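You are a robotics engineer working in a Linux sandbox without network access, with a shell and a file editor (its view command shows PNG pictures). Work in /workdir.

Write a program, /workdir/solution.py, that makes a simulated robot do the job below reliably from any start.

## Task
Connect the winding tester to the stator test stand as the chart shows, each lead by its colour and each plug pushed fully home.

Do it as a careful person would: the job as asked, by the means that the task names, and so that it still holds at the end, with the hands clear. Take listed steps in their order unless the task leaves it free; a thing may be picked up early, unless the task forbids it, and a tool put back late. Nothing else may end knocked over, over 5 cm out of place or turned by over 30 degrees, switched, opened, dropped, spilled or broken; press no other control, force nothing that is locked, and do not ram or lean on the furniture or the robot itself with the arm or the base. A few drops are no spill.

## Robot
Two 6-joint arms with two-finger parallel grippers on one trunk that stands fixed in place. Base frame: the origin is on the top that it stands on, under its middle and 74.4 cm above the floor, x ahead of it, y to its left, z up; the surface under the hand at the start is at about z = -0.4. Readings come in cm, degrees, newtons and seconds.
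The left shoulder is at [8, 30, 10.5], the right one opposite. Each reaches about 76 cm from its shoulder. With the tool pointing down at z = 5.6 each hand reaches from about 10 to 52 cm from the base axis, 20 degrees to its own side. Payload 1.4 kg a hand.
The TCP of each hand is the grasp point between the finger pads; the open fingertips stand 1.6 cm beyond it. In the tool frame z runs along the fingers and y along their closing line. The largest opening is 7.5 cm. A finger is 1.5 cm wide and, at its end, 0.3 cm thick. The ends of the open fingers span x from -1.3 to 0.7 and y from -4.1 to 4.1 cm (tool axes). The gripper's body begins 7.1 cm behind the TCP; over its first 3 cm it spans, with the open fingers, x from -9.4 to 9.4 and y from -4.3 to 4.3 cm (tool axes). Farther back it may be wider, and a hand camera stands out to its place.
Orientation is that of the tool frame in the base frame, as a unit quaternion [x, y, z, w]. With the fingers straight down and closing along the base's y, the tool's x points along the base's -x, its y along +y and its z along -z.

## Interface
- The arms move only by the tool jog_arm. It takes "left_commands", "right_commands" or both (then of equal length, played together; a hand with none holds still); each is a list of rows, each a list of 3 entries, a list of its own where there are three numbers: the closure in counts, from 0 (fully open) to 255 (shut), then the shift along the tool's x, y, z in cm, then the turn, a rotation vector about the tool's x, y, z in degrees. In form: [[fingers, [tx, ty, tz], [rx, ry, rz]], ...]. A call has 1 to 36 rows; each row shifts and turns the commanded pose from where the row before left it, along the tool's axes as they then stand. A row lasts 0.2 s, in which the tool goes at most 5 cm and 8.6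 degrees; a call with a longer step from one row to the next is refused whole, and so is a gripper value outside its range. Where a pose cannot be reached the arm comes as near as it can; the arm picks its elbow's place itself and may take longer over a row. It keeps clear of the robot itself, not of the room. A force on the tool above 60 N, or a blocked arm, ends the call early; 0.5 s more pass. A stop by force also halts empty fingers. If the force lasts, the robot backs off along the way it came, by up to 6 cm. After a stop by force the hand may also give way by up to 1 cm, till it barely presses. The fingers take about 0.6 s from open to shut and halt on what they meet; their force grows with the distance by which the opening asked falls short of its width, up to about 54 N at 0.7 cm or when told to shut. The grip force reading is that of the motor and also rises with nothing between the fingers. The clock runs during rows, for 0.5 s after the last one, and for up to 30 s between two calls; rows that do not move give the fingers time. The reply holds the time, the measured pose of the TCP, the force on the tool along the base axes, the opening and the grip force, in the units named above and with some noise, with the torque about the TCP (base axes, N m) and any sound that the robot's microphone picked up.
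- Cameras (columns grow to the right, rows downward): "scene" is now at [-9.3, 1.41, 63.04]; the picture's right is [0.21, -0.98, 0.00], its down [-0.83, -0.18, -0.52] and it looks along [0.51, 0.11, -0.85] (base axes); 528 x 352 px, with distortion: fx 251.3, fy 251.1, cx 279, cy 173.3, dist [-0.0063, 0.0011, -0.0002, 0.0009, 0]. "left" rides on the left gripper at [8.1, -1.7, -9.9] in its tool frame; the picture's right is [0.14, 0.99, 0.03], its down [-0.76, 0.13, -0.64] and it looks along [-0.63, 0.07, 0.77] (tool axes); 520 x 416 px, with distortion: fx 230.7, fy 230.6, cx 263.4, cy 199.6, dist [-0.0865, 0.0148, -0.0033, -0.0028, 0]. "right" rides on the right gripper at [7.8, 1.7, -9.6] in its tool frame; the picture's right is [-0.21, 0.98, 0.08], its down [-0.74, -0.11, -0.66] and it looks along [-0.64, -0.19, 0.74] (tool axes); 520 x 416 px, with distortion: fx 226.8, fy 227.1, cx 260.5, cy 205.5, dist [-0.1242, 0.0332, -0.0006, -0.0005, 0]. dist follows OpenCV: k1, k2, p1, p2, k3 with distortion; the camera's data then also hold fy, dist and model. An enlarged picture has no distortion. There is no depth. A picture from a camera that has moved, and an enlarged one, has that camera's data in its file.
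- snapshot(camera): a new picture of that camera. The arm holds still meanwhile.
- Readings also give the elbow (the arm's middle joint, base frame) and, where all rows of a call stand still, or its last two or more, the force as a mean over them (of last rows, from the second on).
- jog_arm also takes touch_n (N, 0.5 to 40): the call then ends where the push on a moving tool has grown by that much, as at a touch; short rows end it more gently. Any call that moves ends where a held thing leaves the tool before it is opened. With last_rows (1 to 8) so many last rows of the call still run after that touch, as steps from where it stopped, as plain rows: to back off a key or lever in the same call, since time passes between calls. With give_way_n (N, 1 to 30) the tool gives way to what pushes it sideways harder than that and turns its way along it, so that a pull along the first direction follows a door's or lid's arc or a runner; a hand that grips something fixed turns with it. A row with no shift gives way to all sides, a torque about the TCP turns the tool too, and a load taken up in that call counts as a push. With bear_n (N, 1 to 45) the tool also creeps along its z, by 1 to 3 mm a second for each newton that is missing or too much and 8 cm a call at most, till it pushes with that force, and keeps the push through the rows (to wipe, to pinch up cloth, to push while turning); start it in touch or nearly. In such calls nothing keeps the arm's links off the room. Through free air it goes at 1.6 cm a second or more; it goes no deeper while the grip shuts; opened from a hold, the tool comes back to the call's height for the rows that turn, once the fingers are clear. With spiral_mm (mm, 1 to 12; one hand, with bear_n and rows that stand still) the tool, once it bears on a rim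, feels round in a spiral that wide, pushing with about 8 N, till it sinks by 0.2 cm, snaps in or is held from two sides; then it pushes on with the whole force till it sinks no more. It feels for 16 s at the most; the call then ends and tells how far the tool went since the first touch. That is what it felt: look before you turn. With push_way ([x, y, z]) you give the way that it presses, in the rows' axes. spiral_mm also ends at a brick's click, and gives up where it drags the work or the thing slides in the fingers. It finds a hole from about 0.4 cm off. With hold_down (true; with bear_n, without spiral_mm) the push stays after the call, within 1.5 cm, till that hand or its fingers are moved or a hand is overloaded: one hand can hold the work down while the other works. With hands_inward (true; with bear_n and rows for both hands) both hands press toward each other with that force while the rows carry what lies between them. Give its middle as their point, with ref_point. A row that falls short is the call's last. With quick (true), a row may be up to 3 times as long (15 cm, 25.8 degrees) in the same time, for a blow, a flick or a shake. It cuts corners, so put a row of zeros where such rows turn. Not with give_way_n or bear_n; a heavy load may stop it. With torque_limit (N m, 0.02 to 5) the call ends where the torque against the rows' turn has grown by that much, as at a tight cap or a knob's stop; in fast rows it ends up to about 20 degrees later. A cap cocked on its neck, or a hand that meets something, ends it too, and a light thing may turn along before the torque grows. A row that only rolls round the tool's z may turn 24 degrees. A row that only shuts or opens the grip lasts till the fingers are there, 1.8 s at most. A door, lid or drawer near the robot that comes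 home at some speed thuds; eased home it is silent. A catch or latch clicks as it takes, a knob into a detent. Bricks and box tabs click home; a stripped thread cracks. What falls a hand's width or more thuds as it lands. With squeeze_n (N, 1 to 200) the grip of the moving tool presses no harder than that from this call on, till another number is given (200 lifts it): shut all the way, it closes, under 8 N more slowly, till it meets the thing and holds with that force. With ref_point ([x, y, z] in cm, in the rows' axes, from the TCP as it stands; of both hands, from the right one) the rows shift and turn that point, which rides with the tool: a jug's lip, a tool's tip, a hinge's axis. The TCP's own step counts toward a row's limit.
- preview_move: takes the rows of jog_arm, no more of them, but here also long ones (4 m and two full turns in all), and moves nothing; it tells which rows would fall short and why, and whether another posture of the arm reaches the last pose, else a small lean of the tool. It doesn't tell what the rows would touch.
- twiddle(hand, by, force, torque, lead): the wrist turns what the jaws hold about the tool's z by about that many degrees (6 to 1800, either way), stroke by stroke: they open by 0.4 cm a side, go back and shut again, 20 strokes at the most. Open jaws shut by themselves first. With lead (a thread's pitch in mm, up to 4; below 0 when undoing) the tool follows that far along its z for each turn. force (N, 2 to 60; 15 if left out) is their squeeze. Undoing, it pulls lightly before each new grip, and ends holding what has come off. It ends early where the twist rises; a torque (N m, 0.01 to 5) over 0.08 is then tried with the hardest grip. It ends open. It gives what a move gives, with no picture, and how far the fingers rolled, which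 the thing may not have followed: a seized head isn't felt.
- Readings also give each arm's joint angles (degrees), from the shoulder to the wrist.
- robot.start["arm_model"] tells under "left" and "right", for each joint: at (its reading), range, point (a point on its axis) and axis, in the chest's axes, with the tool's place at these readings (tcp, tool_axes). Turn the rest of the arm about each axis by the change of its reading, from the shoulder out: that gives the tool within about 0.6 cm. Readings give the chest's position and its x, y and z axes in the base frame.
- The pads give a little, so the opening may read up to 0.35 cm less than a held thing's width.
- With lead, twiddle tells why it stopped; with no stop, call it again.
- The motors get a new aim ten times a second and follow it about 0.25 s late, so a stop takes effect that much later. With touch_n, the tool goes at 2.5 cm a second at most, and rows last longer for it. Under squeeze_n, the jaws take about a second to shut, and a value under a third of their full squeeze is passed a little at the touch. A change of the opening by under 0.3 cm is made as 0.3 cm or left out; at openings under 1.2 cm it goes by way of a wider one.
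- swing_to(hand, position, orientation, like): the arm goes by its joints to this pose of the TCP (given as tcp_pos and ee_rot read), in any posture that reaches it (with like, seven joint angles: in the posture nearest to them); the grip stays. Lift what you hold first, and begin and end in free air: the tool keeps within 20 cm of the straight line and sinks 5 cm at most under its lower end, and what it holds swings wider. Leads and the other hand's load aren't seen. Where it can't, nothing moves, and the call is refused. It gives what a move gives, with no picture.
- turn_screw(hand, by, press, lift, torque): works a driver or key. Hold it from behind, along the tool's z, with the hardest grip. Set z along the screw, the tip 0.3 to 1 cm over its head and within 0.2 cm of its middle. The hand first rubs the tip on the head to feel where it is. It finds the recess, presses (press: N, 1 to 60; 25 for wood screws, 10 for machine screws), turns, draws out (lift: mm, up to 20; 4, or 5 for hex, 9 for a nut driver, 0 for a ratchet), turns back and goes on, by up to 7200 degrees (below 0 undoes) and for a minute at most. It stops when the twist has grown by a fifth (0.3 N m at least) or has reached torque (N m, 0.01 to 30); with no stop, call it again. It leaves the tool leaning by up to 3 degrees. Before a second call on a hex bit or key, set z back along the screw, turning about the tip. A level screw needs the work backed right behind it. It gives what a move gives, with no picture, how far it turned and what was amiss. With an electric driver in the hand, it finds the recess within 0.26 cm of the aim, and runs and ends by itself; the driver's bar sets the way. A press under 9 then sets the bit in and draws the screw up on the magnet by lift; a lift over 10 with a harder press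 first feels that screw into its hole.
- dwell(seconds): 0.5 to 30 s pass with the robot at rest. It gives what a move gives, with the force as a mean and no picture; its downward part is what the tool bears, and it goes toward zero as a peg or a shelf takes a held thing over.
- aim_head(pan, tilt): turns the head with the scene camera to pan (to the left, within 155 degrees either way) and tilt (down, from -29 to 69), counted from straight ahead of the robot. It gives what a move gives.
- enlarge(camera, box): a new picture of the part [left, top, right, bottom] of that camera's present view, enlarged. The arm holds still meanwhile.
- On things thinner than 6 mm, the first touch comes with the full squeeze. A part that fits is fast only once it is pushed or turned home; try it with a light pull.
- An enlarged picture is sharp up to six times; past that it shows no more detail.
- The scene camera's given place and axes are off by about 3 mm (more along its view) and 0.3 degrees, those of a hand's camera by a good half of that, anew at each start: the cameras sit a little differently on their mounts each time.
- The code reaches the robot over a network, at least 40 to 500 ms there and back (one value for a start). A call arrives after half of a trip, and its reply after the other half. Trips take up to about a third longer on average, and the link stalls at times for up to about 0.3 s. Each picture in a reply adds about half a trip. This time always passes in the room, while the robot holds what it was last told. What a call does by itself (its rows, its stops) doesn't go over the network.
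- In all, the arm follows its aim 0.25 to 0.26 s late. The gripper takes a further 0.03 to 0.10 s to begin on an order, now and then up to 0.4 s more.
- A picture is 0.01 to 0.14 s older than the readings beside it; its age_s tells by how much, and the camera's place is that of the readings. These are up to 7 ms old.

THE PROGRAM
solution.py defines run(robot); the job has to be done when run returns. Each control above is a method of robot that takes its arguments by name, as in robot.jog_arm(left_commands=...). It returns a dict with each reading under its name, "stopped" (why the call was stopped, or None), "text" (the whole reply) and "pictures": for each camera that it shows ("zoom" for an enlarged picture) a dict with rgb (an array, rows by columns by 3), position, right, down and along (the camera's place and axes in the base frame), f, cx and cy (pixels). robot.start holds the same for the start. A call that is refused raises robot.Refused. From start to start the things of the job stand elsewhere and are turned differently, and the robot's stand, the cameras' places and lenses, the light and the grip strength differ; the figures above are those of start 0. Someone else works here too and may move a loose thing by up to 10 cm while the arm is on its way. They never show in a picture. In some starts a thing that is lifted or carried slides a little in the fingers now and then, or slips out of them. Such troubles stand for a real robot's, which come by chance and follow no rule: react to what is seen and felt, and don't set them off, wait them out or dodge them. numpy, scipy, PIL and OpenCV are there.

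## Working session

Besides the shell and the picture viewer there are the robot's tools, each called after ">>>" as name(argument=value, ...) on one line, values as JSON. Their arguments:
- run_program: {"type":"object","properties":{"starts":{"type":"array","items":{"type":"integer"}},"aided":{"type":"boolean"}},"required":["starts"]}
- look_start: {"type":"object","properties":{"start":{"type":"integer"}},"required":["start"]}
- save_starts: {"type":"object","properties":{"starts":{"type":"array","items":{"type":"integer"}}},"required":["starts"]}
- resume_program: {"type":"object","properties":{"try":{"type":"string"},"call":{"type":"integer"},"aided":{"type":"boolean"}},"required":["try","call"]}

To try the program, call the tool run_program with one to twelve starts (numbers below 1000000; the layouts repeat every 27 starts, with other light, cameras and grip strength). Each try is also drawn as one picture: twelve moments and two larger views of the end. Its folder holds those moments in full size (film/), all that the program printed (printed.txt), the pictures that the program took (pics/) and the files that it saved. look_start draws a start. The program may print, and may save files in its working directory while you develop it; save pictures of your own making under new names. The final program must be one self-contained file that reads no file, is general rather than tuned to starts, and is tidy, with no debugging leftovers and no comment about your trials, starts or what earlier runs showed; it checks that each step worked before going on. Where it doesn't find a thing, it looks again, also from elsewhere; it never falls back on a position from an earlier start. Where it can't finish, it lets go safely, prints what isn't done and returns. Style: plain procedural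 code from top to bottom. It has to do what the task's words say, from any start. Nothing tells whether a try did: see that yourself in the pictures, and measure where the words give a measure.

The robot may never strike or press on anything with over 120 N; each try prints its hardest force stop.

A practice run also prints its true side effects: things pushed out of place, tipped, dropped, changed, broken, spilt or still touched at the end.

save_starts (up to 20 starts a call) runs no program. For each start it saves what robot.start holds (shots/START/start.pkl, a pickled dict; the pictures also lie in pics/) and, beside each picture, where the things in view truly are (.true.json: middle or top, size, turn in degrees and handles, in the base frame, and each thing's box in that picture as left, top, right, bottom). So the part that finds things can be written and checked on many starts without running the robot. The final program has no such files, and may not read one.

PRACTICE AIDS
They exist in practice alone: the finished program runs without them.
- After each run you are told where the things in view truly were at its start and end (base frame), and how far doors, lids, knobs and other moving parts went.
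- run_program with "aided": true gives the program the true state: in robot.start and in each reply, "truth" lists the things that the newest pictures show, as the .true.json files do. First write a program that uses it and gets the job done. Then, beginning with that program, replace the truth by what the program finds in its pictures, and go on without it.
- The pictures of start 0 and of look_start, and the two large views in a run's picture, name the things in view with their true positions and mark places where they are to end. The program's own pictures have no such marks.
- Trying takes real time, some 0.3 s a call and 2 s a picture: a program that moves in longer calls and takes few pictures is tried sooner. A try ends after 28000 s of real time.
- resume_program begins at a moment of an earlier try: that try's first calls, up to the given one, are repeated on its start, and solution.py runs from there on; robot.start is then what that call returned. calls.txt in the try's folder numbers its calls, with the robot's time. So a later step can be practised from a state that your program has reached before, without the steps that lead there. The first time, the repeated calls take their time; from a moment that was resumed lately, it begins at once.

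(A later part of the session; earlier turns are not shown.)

>>> run_program(starts=[45,48,57])

```text
start 45: the program ran to its end; ended at 252 s after 184 calls; force stops 0; side effects: none; picture: runs/040_start45/film.png
truly, at the start (base frame, cm): red test lead middle [36.4, 0.8, -0.1]; red plug middle [40.8, 23.6, 0.2], turned 45.0 degrees; red plug middle [26.2, -22.3, 0.2], turned 163.0 degrees; yellow test lead middle [18.5, 3.1, -0.2]; yellow plug middle [19.3, 27.4, 0.2], turned -38.0 degrees; yellow plug middle [14.1, -20.5, 0.2], turned -51.0 degrees; blue test lead middle [45.1, -0.8, -0.1]; blue plug middle [52.5, 21.3, 0.6], turned -67.0 degrees; blue plug middle [40.5, -26.4, 0.2], turned 175.0 degrees; black test lead middle [23.5, 1.5, -0.2]; black plug middle [28.0, 23.6, 0.2], turned -80.0 degrees; black plug middle [19.2, -22.6, 0.2], turned -9.0 degrees; green test lead middle [37.7, -10.2, -0.1]; green plug middle [40.3, 13.3, 0.2], turned -6.0 degrees; green plug middle [31.5, -33.4, 0.2], turned -138.0 degrees; stator test stand middle [50.5, -23.9, 6.6], turned -92.0 degrees
truly, at the end (base frame, cm): red test lead middle [36.4, 0.8, -0.1]; red plug middle [40.8, 23.6, 0.2], turned 45.0 degrees; red plug middle [26.2, -22.3, 0.2], turned 163.0 degrees; yellow test lead middle [18.5, 3.1, -0.2]; yellow plug middle [19.3, 27.4, 0.2], turned -38.0 degrees; yellow plug middle [14.1, -20.5, 0.2], turned -51.0 degrees; blue test lead middle [45.1, -0.7, -0.2]; blue plug middle [51.9, 22.0, 0.5], turned -60.0 degrees; blue plug middle [40.5, -26.4, 0.2], turned 174.0 degrees; black test lead middle [23.5, 1.5, -0.2]; black plug middle [28.0, 23.6, 0.2], turned -80.0 degrees; black plug middle [19.2, -22.6, 0.2],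 turned -9.0 degrees; green test lead middle [37.7, -10.2, -0.1]; green plug middle [40.3, 13.3, 0.2], turned -6.0 degrees; green plug middle [31.5, -33.4, 0.2], turned -138.0 degrees; phase separator middle [24.8, 50.1, 4.1], turned -98.0 degrees

start 48: the program ran to its end; ended at 203 s after 147 calls; force stops 0; side effects: none; picture: runs/040_start48/film.png
truly, at the start (base frame, cm): red test lead middle [33.4, -3.8, -0.1]; red plug middle [37.3, 17.6, 0.3], turned 147.0 degrees; red plug middle [26.4, -25.7, 0.3], turned -45.0 degrees; yellow test lead middle [22.6, 11.8, -0.1]; yellow plug middle [31.5, 34.2, 0.3], turned -107.0 degrees; yellow plug middle [19.7, -10.1, 0.3], turned -142.0 degrees; blue test lead middle [41.5, 9.1, -0.1]; blue plug middle [40.6, 34.4, 0.3], turned -129.0 degrees; blue plug middle [36.5, -15.9, 0.3], turned -27.0 degrees; black test lead middle [27.7, 1.2, -0.1]; black plug middle [36.0, 25.4, 0.3], turned -150.0 degrees; black plug middle [17.0, -21.9, 0.3], turned -78.0 degrees; green test lead middle [43.8, 1.8, -0.1]; green plug middle [51.4, 26.7, 0.4], turned 78.0 degrees; green plug middle [36.9, -23.5, 0.3], turned -57.0 degrees; stator test stand middle [50.1, -19.4, 6.8], turned -103.0 degrees
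truly, at the end (base frame, cm): red test lead middle [33.4, -3.8, -0.1]; red plug middle [37.3, 17.6, 0.3], turned -157.0 degrees; red plug middle [26.4, -25.7, 0.3], turned -45.0 degrees; yellow test lead middle [22.6, 11.8, -0.1]; yellow plug middle [31.5, 34.2, 0.3], turned -107.0 degrees; yellow plug middle [19.7, -10.1, 0.3], turned -142.0 degrees; blue test lead middle [41.5, 9.1, -0.1]; blue plug middle [40.6, 34.4, 0.3], turned -129.0 degrees; blue plug middle [36.5, -15.9, 0.3], turned -27.0 degrees; black test lead middle [27.8, 1.3, -0.1]; black plug middle [36.1, 25.6, 0.3], turned -125.0 degrees; black plug middle [17.0, -21.9, 0.3], turned -77.0 degrees; green test lead middle [38.8, 7.1, 0.4]; green plug middle [36.4, 32.6, 0.5], turned -88.0 degrees; green plug middle [37.8, -18.9, 0.3], turned -26.0 degrees; phase separator middle [30.6, 57.5, 4.3], turned -103.0 degrees

start 57: the program ran to its end; ended at 392 s after 221 calls; force stops 0; side effects: none; picture: runs/040_start57/film.png
truly, at the start (base frame, cm): red test lead middle [22.0, -11.6, 0.2]; red plug middle [30.0, 12.3, 0.6], turned 172.0 degrees; red plug middle [27.6, -33.5, 0.6], turned -170.0 degrees; yellow test lead middle [16.5, -14.6, 0.4]; yellow plug middle [11.5, 10.0, 0.6], turned -13.0 degrees; blue test lead middle [43.9, -17.8, 0.2]; blue plug middle [40.7, 8.2, 0.6], turned 136.0 degrees; blue plug middle [47.2, -43.8, 0.6], turned 90.0 degrees; black test lead middle [19.0, -3.1, 0.2]; black plug middle [20.1, 22.7, 0.6], turned 163.0 degrees; black plug middle [18.3, -28.3, 0.6], turned -142.0 degrees; green test lead middle [35.4, -5.0, 0.2]; green plug middle [39.3, 19.4, 0.6], turned 68.0 degrees; green plug middle [32.6, -30.0, 0.6],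 turned -43.0 degrees; stator test stand middle [47.9, -24.3, 7.3], turned -89.0 degrees; phase separator middle [27.6, 44.3, 4.5], turned -91.0 degrees
truly, at the end (base frame, cm): red test lead middle [22.0, -11.6, 0.2]; red plug middle [29.9, 12.3, 0.6], turned 151.0 degrees; red plug middle [27.6, -33.5, 0.6], turned 176.0 degrees; yellow test lead middle [16.5, -14.6, 0.4]; yellow plug middle [11.5, 10.0, 0.6], turned 5.0 degrees; yellow plug middle [18.3, -38.1, 0.7], turned -124.0 degrees; blue test lead middle [27.5, -11.1, 0.4]; blue plug middle [25.2, 14.5, 0.6], turned -92.0 degrees; blue plug middle [26.4, -36.4, 0.9], turned -84.0 degrees; black test lead middle [19.0, -3.1, 0.2]; black plug middle [20.1, 22.7, 0.6], turned 164.0 degrees; black plug middle [18.3, -28.3, 0.6], turned -142.0 degrees; green test lead middle [35.4, -5.0, 0.2]; green plug middle [39.3, 19.4, 0.6], turned 85.0 degrees; green plug middle [32.9, -30.2, 0.6], turned -38.0 degrees; phase separator middle [27.6, 44.3, 4.5], turned -91.0 degrees
```

```bash
cd /workdir; python3 dev/sum.py 040; for s in 45 48 57; do ls runs/040_start$s | grep map | tr '\n' ' '; echo; done
```

```text
## 45 [0/10 t:-0.0,0.0,0 s:-0.0,0.0,-0] | 59 FREE blue left TF1.82@70 | 89 FREE blue left TF0.00@100 | 115 FREE blue left TF1.82@126 END 184 247s
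## 48 [0/10 t:-0.3,0.0,-0 s:0.0,0.0,0] | 55 FREE green left <71:braced True> END 147 199s
## 57 [0/10 t:-0.0,0.0,-0 s:-2.5,2.3,-14] | 55 FREE blue right | 118 FREE blue left END 221 385s
map_0052.jpg map_0082.jpg map_0112.jpg map_0138.jpg map_0184.jpg 
map_0052.jpg map_0101.jpg map_0147.jpg 
map_0052.jpg map_0115.jpg map_0175.jpg map_0221.jpg 
```

```bash
cd /workdir && ls parts dev runs | head -120 && wc -l parts/* && cat parts/60_handling.py
```

```text
dev:
a1.py
a2.py
a3.py
a4.py
a5.py
b1.py
b2.py
b3.py
b4.py
b5.py
b6.py
b7.py
build.py
c1.py
c2.py
c3.py
c4.py
c5.py
c6.py
c7.py
clr.py
e1.py
e2.py
e3.py
e4.py
e5.py
e6.py
e7.py
e8.py
e9.py
ed.py
f.sh
f1.py
f2.py
f3.py
f4.py
f5.py
fh.py
fits.py
g1.py
g2.py
g3.py
g4.py
g5.py
held.py
hs.py
kin.py
lay.py
lg.sh
lib0.py
maps.py
mont.py
p.py
pics.py
poses.pkl
pre.py
prelude.py
ps.py
push.py
r.py
slide.py
sum.py
sv.py
takes.pkl
w.py
x0.py
x1.py
x2.py
x3.py
x4.py

parts:
10_head.py
20_panels.py
30_plugs.py
40_arms.py
50_looking.py
55_chart.py
60_handling.py
70_plugging.py
80_freeing.py
90_job.py

runs:
003_start0
004_start0
005_start0
005_start1
005_start10
005_start11
005_start14
005_start22
005_start23
005_start3
005_start4
005_start5
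005_start7
005_start9
006_start4
007_start10
008_start10
009_start0
010_start0
011_start0
012_start0
013_start0
014_start0
015_start0
016_start0
016_start14
016_start5
016_start7
017_start0
017_start10
017_start11
017_start14
017_start2
017_start23
017_start5
   206 parts/10_head.py
   173 parts/20_panels.py
   192 parts/30_plugs.py
   366 parts/40_arms.py
   165 parts/50_looking.py
    84 parts/55_chart.py
   277 parts/60_handling.py
   338 parts/70_plugging.py
   146 parts/80_freeing.py
   162 parts/90_job.py
  2109 total
# ---------------------------------------------------------------- picking up and laying down
# A grip is the tool's pose in the frame of a plug that lies on the bench.

def grip_pose(cell, axes, along=0.0):
    """The grip whose pads lie that far ahead of their place for plugging, with the fingertips clear of the bench."""
    tips = np.array([FINGER_CORNER + [-x, side * (PICK_OPENING / 2 + 0.3), 0]
                     for x in (0, FINGER_SLOPE[1][0]) for side in (-1, 1)]) @ axes.T
    x, _, z = PLUGGING_PAD - axes @ PAD
    return np.array([x + along, -tips[:, 1].mean(), max(z, 0.05 - tips[:, 2].min()) - PLUG_HALF[2] * cell["scale"]]), axes


def plugging_grip(cell):
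    """Leaning back so far that the gripper stays behind the plug's front."""
    return grip_pose(cell, hand_axes(0, PLUGGING_TILT))


def ease(cell, hand, tools):
    """For each pose of the tool, from 0 to 1, how easily the hand gets there; below 0 if it doesn't."""
    joints, room = solve(cell[hand]["fitted"], tools)
    return np.minimum(np.minimum((room - 3) / 12, (clearance(cell, hand, joints, PICK_OPENING) - 0.3) / 1.5), 1)


def times_tried(cell, hand, tools):
    """For each pose of the tool, how often the hand has gone there for a plug since the last one went home."""
    return np.array([sum(np.linalg.norm(tool[0] - tried[0]) < 3 and np.trace(tool[1].T @ tried[1]) > 2.88
                         for tried in cell[hand]["tried"]) for tool in tools])


def meets_body(cell, hand, tool):
    """Whether the robot would stop the hand short of this pose, to keep it off its own body."""
    arm = cell[hand]
    rows = rows_through(arm, solve(arm["fitted"], [raised(tool, HOVER), shifted(tool, [-0.5, 0, -0.3])])[0])
    text = cell["robot"].preview_move(**{f"{hand}_commands": rows})["text"]
    if "every" not in text: note("preview", text)  #DBG
    return bool(re.search(r"row 2: [^;)]*body", text))


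def ready_to_plug(cell, hand, colour, plug):
    """Whether the hand can take the plug with the plugging grip where it lies."""
    tool = chain(plug, plugging_grip(cell))
    note("ready?", ease(cell, hand, [tool, shifted(tool, HOVER * UP)]), room_round(cell, colour, plug))  #DBG
    return (room_round(cell, colour, plug) > 0.4 and ease(cell, hand, [tool, shifted(tool, HOVER * UP)]).min() > 0.2
            and not times_tried(cell, hand, [tool])[0] and not meets_body(cell, hand, tool))


def choose_grip(cell, hands, colour, plug):
    """Merit, hand and grip of the best way to pick a plug up, rather with the first of the hands; or None."""
    styles = np.array(list(itertools.product((0, 180), (-28, -14, 0, 14, 28, 42), (-24, -12, 0, 12, 24),
                                             (-0.4, 0, 0.3))))
    grips = [grip_pose(cell, hand_axes(flip, tilt, lean), along) for flip, tilt, lean, along in styles]
    tools = [chain(plug, grip) for grip in grips]
    fingers = np.array(list(itertools.product((-0.6, -0.2, 0.2), (-1.5, -1.1, 0, 1.1, 1.5), [0])))
    spots = place(plug, fingers + np.outer(styles[:, 3], [1, 0, 0])[:, None])
    room = sample(room_on_bench(cell, colour), map_pixels(spots))
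    merits = 2 * np.minimum(room, 0.4).mean(1) - np.abs(styles - [0, 14, 0, 0.3]) @ [0.008, 0.012, 0.04, 0.2]
    options = []
    for hand in hands:
        easy = np.minimum(ease(cell, hand, tools), ease(cell, hand, [raised(tool, HOVER) for tool in tools]))
        options += [(merit + each - 1.5 * (hand != hands[0]), hand, grip)
                    for merit, each, grip in zip(merits - times_tried(cell, hand, tools), easy, grips) if each > 0]
    while options:
        merit, hand, grip = max(options, key=lambda option: option[0])
        note("grip", merit, hand, styles[[g is grip for g in grips]])  #DBG
        if not meets_body(cell, hand, chain(plug, grip)):
            return merit, hand, grip
        options = [option for option in options if option[1] != hand or np.trace(option[2][1].T @ grip[1]) < 2.95]
    return None


def raised(tool, height):
    """The tool drawn up from a plug, without brushing it sideways."""
    across = tool[1][:, 1]
    return shifted(tool, height * unit(UP - across[2] * across))


def free_spots(cell, colour, plug):
    """Poses for laying a plug down, as positions and axes, and how awkward each is."""
    grid = np.array(list(itertools.product(np.arange(18, 42, 2), np.arange(-42, 43, 2), np.arange(-90, 91, 15))))
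    positions, axes = np.c_[grid[:, :2], np.full(len(grid), plug[0][2])], turn(np.outer(grid[:, 2], UP))
    around = np.array(list(itertools.product(np.arange(-3, 3.1), (-1.2, 0, 1.2), [0])))
    around = positions[:, None] + around @ axes.transpose(0, 2, 1)
    free = np.minimum(sample(room_on_bench(cell, colour), map_pixels(around)), room_at(cell, around) - 2).min(1)
    tail_shifts = positions - 8 * axes[:, :, 0] - place(plug, [-8, 0, 0])
    cost = (2 * np.maximum(2 - free, 0) ** 2 + 0.008 * np.abs(wrap(grid[:, 2] - heading(plug[1][:, 0])))
            + 0.08 * np.linalg.norm(tail_shifts, axis=1) + 0.1 * np.maximum(tail_shifts @ plug[1][:, 0], 0))
    for device in cell["devices"].values():
        for other in device["plugged"]:
            anchor = place(socket_pose(device, other, device["pose"]), [-6, 0, 0])
            cost += np.maximum(8 - np.linalg.norm(positions - anchor, axis=1), 0)
            if other == colour:
                span = np.linalg.norm(positions - 4 * axes[:, :, 0] - anchor, axis=1)
                cost += np.maximum(span - 0.82 * CABLE_LENGTH * cell["scale"], 0) ** 2
    return positions, axes, cost


def choose_spot(cell, hand, spots, taker, grips, spring):
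    """The least awkward spot where this hand can lay its plug and the taker can use one of the grips, or None.

    The cable may turn the plug by spring degrees once it is let go."""
    positions, axes, cost = spots
    for part in np.array_split(np.argsort(cost)[:np.sum(cost < cost.min() + 9)], 8):
        poses = list(zip(positions[part], axes[part]))
        if not poses:
            break
        laying = [ease(cell, hand, [shifted(chain(pose, invert(cell[hand]["held"])), rise * UP) for pose in poses])
                  for rise in (0, HOVER)]
        taking = [[ease(cell, taker, [chain(nudge(pose, [0, 0, 0, 0, 0, yaw]), grip) for pose in poses])
                   for yaw in {0, spring}] for grip in grips]
        easy = (np.minimum(np.min(laying, axis=0) + 0.25, np.max(taking, axis=0).min(0))
                - times_tried(cell, taker, [chain(pose, grips[0]) for pose in poses]))
        if easy.max() > 0.4:
            best = np.where(easy > 0.4, cost[part] - easy, np.inf).argmin()
            note("spot", poses[best][0], heading(poses[best][1][:, 0]), cost[part][best], easy[best])  #DBG
            return poses[best]
    note("!! NO SPOT")  #DBG
    return None


def sight_plug(cell, hand, colour, guess, search):
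    """The pose of a lying plug in the hand camera's picture, or None. The plug may be rolled onto its edge."""
    view = close_up(cell, hand, guess[0], 6 + 3 * search)
    doubt = [0.4 + search / 2, 0.4 + search / 2, 0.3, 12, 3, 3 + 5 * search]
    found, best = None, 0.4
    for roll, yaw in ((0, 0), (30, 0), (-30, 0), (0, 15), (0, -15)):
        pose, quality = fit_plug(cell, view, colour, guess, doubt, search, (roll, 0, yaw * search / 2))
        note("sight", colour, search, roll, yaw, "off", chain(invert(guess), pose)[0], turn_vector(guess[1].T @ pose[1]), quality)  #DBG
        merit = quality - 0.3 * max(abs(pose[0][2] - guess[0][2]) - 0.4, 0) - 0.05 * bool(roll or yaw)
        if merit > best:
            found, best = upright(pose), merit
        if best > 0.75:
            break
    STAT["merit"] = best  #DBG
    return found


def holds_plug(cell, hand, square=False):
    """Whether the fingers stand as wide as one plug. It is wider if they have it by its edges, not square."""
    return -0.3 < cell["reply"][f"{hand}_width"] - 2 * PLUG_HALF[1] * cell["scale"] < (0.12 if square else 0.42)


def record_grip(cell, hand, plug):
    """Records how a plug that lies between the fingers sits in the hand once they have squared it up."""
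    position, axes = chain(invert(tool_pose(cell, hand)), plug)
    ahead, left = unit(axes[:, 0] * [1, 0, 1]), np.array([0, np.sign(axes[1, 1]), 0])
    cell[hand]["held"] = position * [1, 0, 1], np.array([ahead, left, np.cross(ahead, left)]).T
    note("rel", place(invert((position, axes)), PAD), np.degrees(np.arcsin(ahead[2])), cell["reply"][hand + "_contact_force"])  #DBG


def feels_plug(cell, hand):
    """Shuts the fingers gently and tells whether they find a plug square between them, and nothing else."""
    set_fingers(cell, hand, 0.0, GENTLE_SQUEEZE)
    note("gentle", cell["reply"][hand + "_width"] - 2 * PLUG_HALF[1] * cell["scale"], cell["reply"][hand + "_grip_force"])  #DBG
    return holds_plug(cell, hand, square=True)


def room_round(cell, colour, plug):
    """How far other leads keep from a lying plug and the places of the fingers beside it."""
    around = place(plug, list(itertools.product(np.arange(-2, 2.1, 0.5), np.arange(-1.5, 1.6, 0.5), [0])))
    return sample(room_on_bench(cell, colour), map_pixels(around)).min()


def grasp(cell, hand, colour, guess, grip):
    """From close by, brings the fingers round a plug and shuts them. Tells where it lies, or None if they missed it.

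    Among other leads they go gently, and higher up if they seem to have caught a cable with the plug."""
    arm = cell[hand]
    plug = sight_plug(cell, hand, colour, guess, 0.8) or guess
    crowded = room_round(cell, colour, plug) < 0.3
    for rise in (0.0, 0.4):
        tools = [raised(chain(pose, grip), rise) for pose in (plug, (plug[0], guess[1]))]
        if not glide(cell, hand, tools[int(solve(arm["fitted"], tools)[1][0] < 3)], 0.7, within=0.12):
            return None
        plug = sight_plug(cell, hand, colour, plug, 0.5) or plug
        if rise or not crowded or feels_plug(cell, hand) or cell["reply"][f"{hand}_width"] < 1.0:
            break
        note("!! wide", round(cell["reply"][hand + "_width"] - 2 * PLUG_HALF[1] * cell["scale"], 2))  #DBG
        set_fingers(cell, hand, PICK_OPENING)
    record_grip(cell, hand, plug)
    set_fingers(cell, hand, 0.0, FIRM_SQUEEZE if crowded else FULL_SQUEEZE)
    if not holds_plug(cell, hand):
        note("TAKE FAILED", cell["reply"][hand + "_width"])  #DBG
        snapshot(cell, hand)  #DBG
        arm["held"] = None
    return arm["held"] and plug


def take(cell, hand, colour, plug, grip):
    """Goes to a plug and grips it. Tells where it lies, or None if it isn't in the hand."""
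    arm = cell[hand]
    arm["tried"].append(chain(plug, grip))
    arm["opening"] = PICK_OPENING + 1.0
    if not travel(cell, hand, raised(chain(plug, grip), HOVER)):
        return None
    plug = sight_plug(cell, hand, colour, plug, 2.0)
    if not plug or not glide(cell, hand, raised(chain(plug, grip), 2.4), within=0.15):
        note("TAKE FAILED", "unseen")  #DBG
        return None
    arm["opening"] = PICK_OPENING
    return grasp(cell, hand, colour, plug, grip)


def slip_out(cell, hand, colour, plug):
    """Draws a gripped plug lengthwise from under any cable that lies across it."""
    along = np.arange(-4.0, 3.6, 0.2)
    crossed = along[sample(room_on_bench(cell, colour), map_pixels(place(plug, np.outer(along, [1, 0, 0])))) < 0.3]
    if len(crossed):
        tool = tool_pose(cell, hand)
        fingers = place(invert(plug), place(tool, FINGER_CORNER * UP))[0]
        way = crossed[crossed > fingers].min() - 5.5 if crossed.max() > fingers else crossed.max() + 6.0
        note("!! slip", round(way, 1))  #DBG
        goal = shifted(tool, plug[1] @ [way, 0, 0.3])
        if ease(cell, hand, [goal])[0] > 0:
            glide(cell, hand, goal)


def lift(cell, hand):
    """Draws the gripped plug up from the bench and takes a full grip. False if it isn't in the hand then."""
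    risen = glide(cell, hand, raised(tool_pose(cell, hand), HOVER))
    return risen and set_fingers(cell, hand, 0.0) and holds_plug(cell, hand)


def set_down(cell, hand, spot):
    """Carries the plug to a spot on the bench and keeps hold of it."""
    goal = chain(spot, invert(cell[hand]["held"]))
    return (travel(cell, hand, shifted(goal, HOVER * UP), 2.5) and glide(cell, hand, goal, 1.0)
            and holds_plug(cell, hand))


def tip_back(cell, hand, colour):
    """Changes to the plugging grip: the lightly shut pads turn on the plug, then part a little to let it lie flat."""
    arm, tool = cell[hand], tool_pose(cell, hand)
    plug = level(chain(tool, arm["held"]))
    tilt = np.degrees(np.arcsin(tool[1][:, 2] @ plug[1][:, 0]))
    pad = np.r_[place(tool, PAD)[:2], cell["table"] + PLUGGING_PAD[2]]
    turned = [plug[1] @ hand_axes(0, each) for each in np.linspace(tilt, PLUGGING_TILT, 5)]
    path, room = solve(arm["fitted"], [(pad - axes @ PAD, axes) for axes in turned])
    if room[-1] < 0:
        return False
    path = path[room >= 0]
    ways = np.clip(np.diff(path, axis=0, prepend=path[:1]) / 0.3, -1, 1)
    aims = [strained(arm, joints, PAD, plug[1] @ [1.0, 0, -4], way) for joints, way in zip(path, ways)]
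    tipped = jog(cell, hand, 3 * [arm["aim"]], squeeze_n=1) and drive(cell, hand, aims, 1.2, rest=1)
    note("pivot", tilt, room.min(), "pad", (place(tool_pose(cell, hand), PAD) - pad) @ plug[1], "grip", cell["reply"][hand + "_grip_force"], cell["reply"][hand + "_width"])  #DBG
    relax(cell, hand)
    set_fingers(cell, hand, cell["reply"][f"{hand}_width"] + 0.25)
    note("parted", arm["opening"], cell["reply"][hand + "_width"], cell["reply"][hand + "_grip_force"])  #DBG
    set_fingers(cell, hand, 0.0)
    along = place(invert(arm["held"]), PAD)[0]
    middle = np.r_[place(tool_pose(cell, hand), PAD)[:2], lying_height(cell)] - along * plug[1][:, 0]
    record_grip(cell, hand, (middle, plug[1]))
    return tipped and measure_held(cell, hand, colour)


def lay_ready(cell, hand, spots, taker, spring):
    """Carries the plug to one of the spots from which the taker can plug it in. False if it didn't get there."""
    spot = choose_spot(cell, hand, spots, taker, [plugging_grip(cell), grip_pose(cell, hand_axes(0, 14))], spring)
    note("!! laid")  #DBG
    return spot and set_down(cell, hand, spot)


def let_go(cell, hand):
    """Lays whatever the hand holds on the bench below it, opens the fingers and draws them up."""
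    arm = cell[hand]
    if arm["held"] and cell["reply"][f"{hand}_width"] > 0.5:
        plug = chain(tool_pose(cell, hand), arm["held"])
        backs = np.outer(np.arange(12), [-1, 0, 0])
        below = plug[0] * [1, 1, 0] + (lying_height(cell) + 0.3) * UP + backs
        best = np.minimum(room_at(cell, below), 7).argmax()
        glide(cell, hand, shifted(tool_pose(cell, hand), backs[best]))
        glide(cell, hand, shifted(tool_pose(cell, hand), (below[best] - plug[0]) * UP), 1.0)
    if arm["opening"] < PICK_OPENING:
        set_fingers(cell, hand, PICK_OPENING)
    arm["held"] = None
    if tool_pose(cell, hand)[0][2] < cell["table"] + HOVER:
        glide(cell, hand, raised(tool_pose(cell, hand), HOVER))
```

```bash
cd /workdir && cat parts/80_freeing.py parts/90_job.py
```

```text
# ---------------------------------------------------------------- leads that are caught

def silhouette(cell, device):
    """The part of the map that a device covers, as the head camera sees it."""
    eye = cell["lenses"]["scene"]["pose"][0]
    covered = np.zeros(cell["maps"]["black"].shape, np.uint8)
    for pose, low, high in device_boxes(device):
        rays = place(pose, list(itertools.product(*zip(low, high)))) - eye
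        corners = map_pixels(eye + rays * (lying_height(cell) - eye[2]) / rays[:, 2:])
        cv2.fillConvexPoly(covered, cv2.convexHull(corners.round().astype(np.int32)), 1)
    return covered > 0


def pinned_lead(cell):
    """The colour of a lead that runs in under a device and comes out elsewhere, and that device; or None."""
    devices = list(cell["devices"].values())
    distances = [ndimage.distance_transform_edt(~silhouette(cell, device)) / MAP_RES for device in devices]
    for colour, (device, away) in itertools.product(sorted(COLOURS, key="black".__eq__), zip(devices, distances)):
        depth = place(invert(device["pose"]), map_points(0))[..., 0]
        shown = lead_patches(cell, colour) & (depth < 0.9 * DEVICE_DEPTH) & ((np.min(distances, axis=0) > 0.3) | (depth < 0.2))
        pieces, _ = ndimage.label(ndimage.binary_dilation(shown, iterations=6))
        holding = {pieces[tuple(map_pixels(pose[0])[::-1].astype(int))]: score
                   for score, pose in likely_plugs(cell, colour)[:2]}
        ends = [piece for piece in np.unique(pieces[shown & (away < 2.0)])
                if away[pieces == piece].max() > 3.5 or holding.get(piece, 0) > 1.0]
        if len(ends) > 1 and len(holding) > 1:
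            return colour, device
    return None


def brace(cell, hand, device):
    """Leans shut fingers lightly on the top of a device's panel. False if the hand doesn't get there."""
    arm, ahead = cell[hand], device["pose"][1][:, 0]
    nose = FINGER_CORNER - [FINGER_SLOPE[1][0], 0, 0]
    spots = [(0, SIDE[hand] * aside, PANEL_HEIGHT[device["kind"]] - 1.3) for aside in (0, 2.2, 6.6)]
    tools = [(point - axes @ nose, axes) for point in on_device(device, spots)
             for axes in (hand_axes(heading(ahead) - SIDE[hand] * 20, tilt) for tilt in (52, 64))]
    joints, room = solve(arm["fitted"], tools)
    tool, joints = tools[np.argmax(room > 6)], joints[np.argmax(room > 6)]
    aim = strained(arm, joints, nose, BRACING * ahead, np.sign(inward_rates(arm, joints, device["pose"])))
    arm["opening"] = 0.0
    note("brace", room)  #DBG
    return (room.max() > 6 and travel(cell, hand, shifted(tool, 1.5 * UP - 3 * ahead))
            and glide(cell, hand, shifted(tool, -ahead), 1.0, within=0.15) and drive(cell, hand, [aim], 0.4))


def heave(cell, hand):
    """Pulls up on the gripped stator till the stand rises a little, or as hard as the hand may."""
    arm, tool = cell[hand], tool_pose(cell, hand)
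    joints = solve(arm["fitted"], [shifted(tool, 0.8 * UP)])[0][0]
    for force in np.arange(4, HEAVING + 1):
        lifting = drive(cell, hand, [strained(arm, joints, PAD, force * UP)], 0.6, rest=2)
        note("heave", force, gap(tool, tool_pose(cell, hand)))  #DBG
        if not lifting or tool_pose(cell, hand)[0][2] > tool[0][2] + 0.9:
            break


def draw_out(cell, hand, device, spot):
    """Pulls the gripped plug away from the device and lays it on the spot."""
    tool = tool_pose(cell, hand)
    ahead, aside, _ = place(invert(device["pose"]), tool[0])
    cell[hand]["most_lag"] = PULLING_LAG
    set_fingers(cell, hand, 0.0)
    if glide(cell, hand, shifted(tool, device["pose"][1] @ [min(-5 - ahead, 0), np.sign(aside), 1.5])):
        set_down(cell, hand, spot)
    cell[hand]["most_lag"] = SNAG_LAG
    relax(cell, hand)
    snapshot(cell, "scene")  #DBG


def pull_free(cell, colour, device):
    """Draws a lead out from under the front of a device. The other hand lifts the device, or keeps it from following."""
    plugs = sorted(loose_plugs(cell, colour, 2), key=lambda plug: -place(invert(device["pose"]), plug[0])[0])
    for plug, far_plug in zip(plugs, plugs[::-1]):
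        hand = HANDS[int(place(invert(device["pose"]), plug[0])[1] < 0)]
        option = choose_grip(cell, [hand], colour, plug)
        if option:
            break
    else:
        return
    grip, other, spot = option[2], OTHER[hand], None
    note("== FREE", colour, hand)  #DBG
    if take(cell, hand, colour, plug, grip):
        positions, axes, cost = free_spots(cell, colour, plug)
        short = np.linalg.norm(plug[0] - far_plug[0]) + 3 - np.linalg.norm(positions - far_plug[0], axis=1)
        behind = place(invert(device["pose"]), positions)[:, 0] + 13
        spots = positions, axes, cost + 0.5 * np.maximum(short, 0) + np.maximum(behind, 0)
        spot = choose_spot(cell, hand, spots, hand, [grip], 0)
    if not spot:
        let_go(cell, hand)
        return
    beside = [arm_cloud(cell[hand], read_joints(cell, hand), PICK_OPENING)]
    hold = device["kind"] == "stand" and best_hold(cell, other, device, list(pinches(other, device, (-10, 0, 10))), beside)[1]
    if hold:
        if take_hold(cell, other, hold):
            resting = read_joints(cell, other)
            heave(cell, other)
            draw_out(cell, hand, device, spot)
            drive(cell, other, [resting], 0.3, rest=2)
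        let_go(cell, hand)
        leave_hold(cell, other, hold)
    else:
        braced = brace(cell, other, device)
        note("!! braced", braced)  #DBG
        draw_out(cell, hand, device, spot)
        let_go(cell, hand)
        if braced:
            relax(cell, other, pace=0.4)
            glide(cell, other, shifted(tool_pose(cell, other), -5 * device["pose"][1][:, 0]))


def tug_lead(cell, colour):
    """Takes a lead by its cable, near a loose end, and draws that end toward the middle of the bench."""
    shown = lead_patches(cell, colour)
    covered = ndimage.binary_opening(shown, np.ones((9, 9)))
    for device in cell["devices"].values():
        covered |= silhouette(cell, device)
    points = map_points(lying_height(cell))[shown & ~ndimage.binary_dilation(covered, iterations=40)][::8]
    poses = [(point, turn([0, 0, heading(np.linalg.svd(points[apart < 1.5] - point)[2][0]) + flip]))
             for point, apart in zip(points[::3], cdist(points[::3], points)) for flip in (0, 180)]
    if not poses:
        return
    points, middle = np.array([pose[0] for pose in poses]), np.array([*BENCH_MIDDLE, lying_height(cell)])
    ends = [pose[0] for _, pose in likely_plugs(cell, colour)[:1]]
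    merits = 2 * np.minimum(sample(room_on_bench(cell, colour), map_pixels(points)), 2.0)
    merits += 0.15 * (-cdist(points, ends)[:, 0] if ends else cdist(points, [middle])[:, 0])
    for device in cell["devices"].values():
        if colour in device["plugged"]:
            merits -= np.maximum(20 - cdist(points, [socket_pose(device, colour, device["pose"])[0]])[:, 0], 0)
    tools = [shifted(chain(pose, grip_pose(cell, hand_axes(0, 0))), -0.75 * UP) for pose in poses]
    merits = [merits - 3 * times_tried(cell, hand, tools) + 10 * (ease(cell, hand, tools) > 0.6) for hand in HANDS]
    side, best = np.unravel_index(np.argmax(merits), np.shape(merits))
    hand, tool = HANDS[side], tools[best]
    note("== TUG", colour, hand, tool[0].round())  #DBG
    cell[hand]["tried"].append(tool)
    cell[hand]["opening"] = PICK_OPENING + 0.6
    if travel(cell, hand, raised(tool, HOVER)) and glide(cell, hand, tool, 0.7, within=0.2):
        if 0.1 < set_fingers(cell, hand, 0.0, GENTLE_SQUEEZE) < 0.7 and glide(cell, hand, raised(tool, 3.0)):
            way = middle - points[best]
            path, room = solve(cell[hand]["fitted"], [shifted(tool, 3 * UP + step * unit(way)) for step in (3, 6, 9)])
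            carry(cell, hand, path[room > 0], 1.5)
            glide(cell, hand, shifted(tool_pose(cell, hand), -2 * UP))
        note("!! tugged", cell["reply"][hand + "_width"])  #DBG
    let_go(cell, hand)


# ---------------------------------------------------------------- the job

def standing_out(cell, device, colour, view):
    """How far a plug stands out of its socket in a view of the panel, or None if it isn't there."""
    home = socket_places(device)[device["sockets"][colour]] - [PLUG_HALF[0] * cell["scale"], 0, 0], np.eye(3)
    pose, quality = max((fit_plug(cell, view, colour, shifted(home, [-out, 0, 0]), [0.4, 0.03, 0.01, 8, 0.5, 0.5], 0.2,
                                  front=0.3) for out in (0.0, 0.5, 1.0)), key=lambda fit: fit[1])
    note("seat", device["kind"], colour, device["plugged"][colour], home[0][0] - pose[0][0], quality)  #DBG
    return home[0][0] - pose[0][0] if quality > 0.12 else None


def look_round(cell):
    """With the hands out of the way, sees where the devices and the leads now are. Gives a view of each panel."""
    for hand in HANDS:
        park(cell, hand)
    views = [follow_device(cell, device) for device in cell["devices"].values()]
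    map_leads(cell)
    return views


def check_seats(cell):
    """Looks at the plugs that have snapped home and doubts those that no longer look it."""
    for device, view in zip(cell["devices"].values(), look_round(cell)):
        for colour, state in device["plugged"].items() if view else ():
            out = standing_out(cell, device, colour, view)
            if state == "home" and (loose_plugs(cell, colour, 1, 1.55) if out is None else out > 0.4):
                note("!! DOUBT", colour, device["kind"], out)  #DBG
                device["plugged"][colour] = "doubted"


def open_devices(cell, colour):
    """The devices that still lack this lead, from left to right."""
    return sorted((device for device in cell["devices"].values() if colour not in device["plugged"]),
                  key=lambda device: -device["pose"][0][1])


def unfinished(cell, colour):
    return [device for device in cell["devices"].values() if device["plugged"].get(colour) not in ("home", "proved")]


def next_lead(cell, setbacks, layings):
    """The lead to go on with: a begun one first, then the one nearest to the devices."""
    def rank(colour):
        count = len(open_devices(cell, colour))
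        ahead = [max(place(invert(device["pose"]), pose[0])[0] for device in cell["devices"].values()) + pose[0][0]
                 for _, pose in likely_plugs(cell, colour)[:count]]
        return setbacks[colour] // 3, count, not layings[colour], -max(ahead, default=0)

    return min((colour for colour in COLOURS if unfinished(cell, colour) and setbacks[colour] < 12),
               key=rank, default=None)


def plan_end(cell, device, colour, plug):
    """Merit, picking hand, grip and plugging hand for one end of a lead. The grip is None for the plugging grip."""
    plugger = plugging_hand(cell, device, colour)
    if ready_to_plug(cell, plugger, colour, plug):
        return np.inf, plugger, None, plugger
    return *(choose_grip(cell, [plugger, OTHER[plugger]], colour, plug) or (-np.inf, None, None)), plugger


def advance_lead(cell, colour, layings):
    """Plugs one end of a lead in, or lays it ready for that. False if neither came off."""
    for device in unfinished(cell, colour):
        if colour in device["plugged"]:
            return press_again(cell, plugging_hand(cell, device, colour), device, colour)
    devices = open_devices(cell, colour)
    plugs = sorted(seek_plugs(cell, colour, len(devices)), key=lambda plug: -plug[0][1])
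    if len(plugs) < len(devices):
        devices = [min(devices, key=lambda device: abs(device["pose"][0][1] - plug[0][1])) for plug in plugs]
    plans = [(*plan_end(cell, device, colour, plug), device, plug) for device, plug in zip(devices, plugs)]
    _, hand, grip, plugger, device, plug = max(plans, key=lambda plan: plan[0], default=[None] * 6)
    if not hand:
        note("!! no way", colour, len(plugs))  #DBG
        tug_lead(cell, colour)
        return False
    note("== PLUG", colour, device["kind"], hand, plugger, "direct" if not grip else "flip" if grip[1][1, 1] < 0 else "fwd")  #DBG
    done = False
    plug = take(cell, hand, colour, plug, grip or plugging_grip(cell))
    if plug:
        slip_out(cell, hand, colour, plug)
    if plug and lift(cell, hand):
        spots = free_spots(cell, colour, plug)
        spring = np.sign(heading(plug[1][:, 0])) * min(20 + 12 * layings[colour], 50)
        square = holds_plug(cell, hand, square=True)
        spot = (square and grip and hand == plugger and grip[1][1, 1] > 0
                and choose_spot(cell, hand, spots, hand, [plugging_grip(cell)], 0))
        if not square or grip and not spot:
            layings[colour] += 1
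            done = lay_ready(cell, hand, spots, plugger, spring) and layings[colour] < 3
        elif not grip or set_down(cell, hand, spot) and tip_back(cell, hand, colour) and lift(cell, hand):
            layings[colour] = 0
            done = plug_in(cell, hand, device, colour)
            if cell[hand]["held"] and holds_plug(cell, hand):
                lay_ready(cell, hand, spots, plugger, spring)
    let_go(cell, hand)
    return done


def learn_work_place(cell):
    """Finds the devices, reads the chart and learns where the hands truly are. Tells what is amiss, or None."""
    if not survey_devices(cell):
        return "the tester and the test stand were not both found"
    if not read_chart(cell):
        return "the chart could not be read"
    for hand in HANDS:
        cell[hand]["sightings"] = []
        placed = calibrate(cell, hand) or calibrate(cell, hand)
        park(cell, hand)
        if not placed:
            return f"the {hand} hand's camera did not find the panels"
    return None


def free_leads(cell):
    """Draws out any lead that a device stands on. True if there was one, so that the device now stands otherwise."""
    for count in range(4):
        look_round(cell)
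        pinned = pinned_lead(cell)
        if not pinned or count == 3:
            return count > 0
        pull_free(cell, *pinned)


def connect_leads(cell):
    """Goes from lead to lead, with a look round after each step, till all are home or none can be helped."""
    setbacks, layings = dict.fromkeys(COLOURS, 0), dict.fromkeys(COLOURS, 0)
    for _ in range(MOST_STEPS):
        look_round(cell)
        if not next_lead(cell, setbacks, layings):
            check_seats(cell)
        colour = next_lead(cell, setbacks, layings)
        if checkpoint(cell) or sum(setbacks.values()) > 13: break  #DBG
        if not colour:
            break
        if not advance_lead(cell, colour, layings):
            note("SETBACK", colour)  #DBG
            setbacks[colour] += 1
            if setbacks[colour] % 3 == 0 and open_devices(cell, colour):
                look_round(cell)
                tug_lead(cell, colour)
        elif not layings[colour]:
            for hand in HANDS:
                cell[hand]["tried"] = []
    for hand in HANDS:
        park(cell, hand)


def run(robot):
    cell = {"robot": robot, "reply": robot.start, "table": -0.55, "devices": {}, "snaps": 0,
            "lenses": {camera: as_view(picture) for camera, picture in robot.start["pictures"].items()}}
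    for hand in HANDS:
        cell[hand] = new_arm(robot.start, hand)
    for hand in HANDS:
        park(cell, hand)
    amiss = learn_work_place(cell) or free_leads(cell) and learn_work_place(cell)
    if amiss:
        print(f"Not done: no lead is connected, because {amiss}.")
        return
    connect_leads(cell)
    for colour in COLOURS:
        for device in unfinished(cell, colour):
            print(f"Not done: the {colour} lead is not home in the {device['kind']}.")
```

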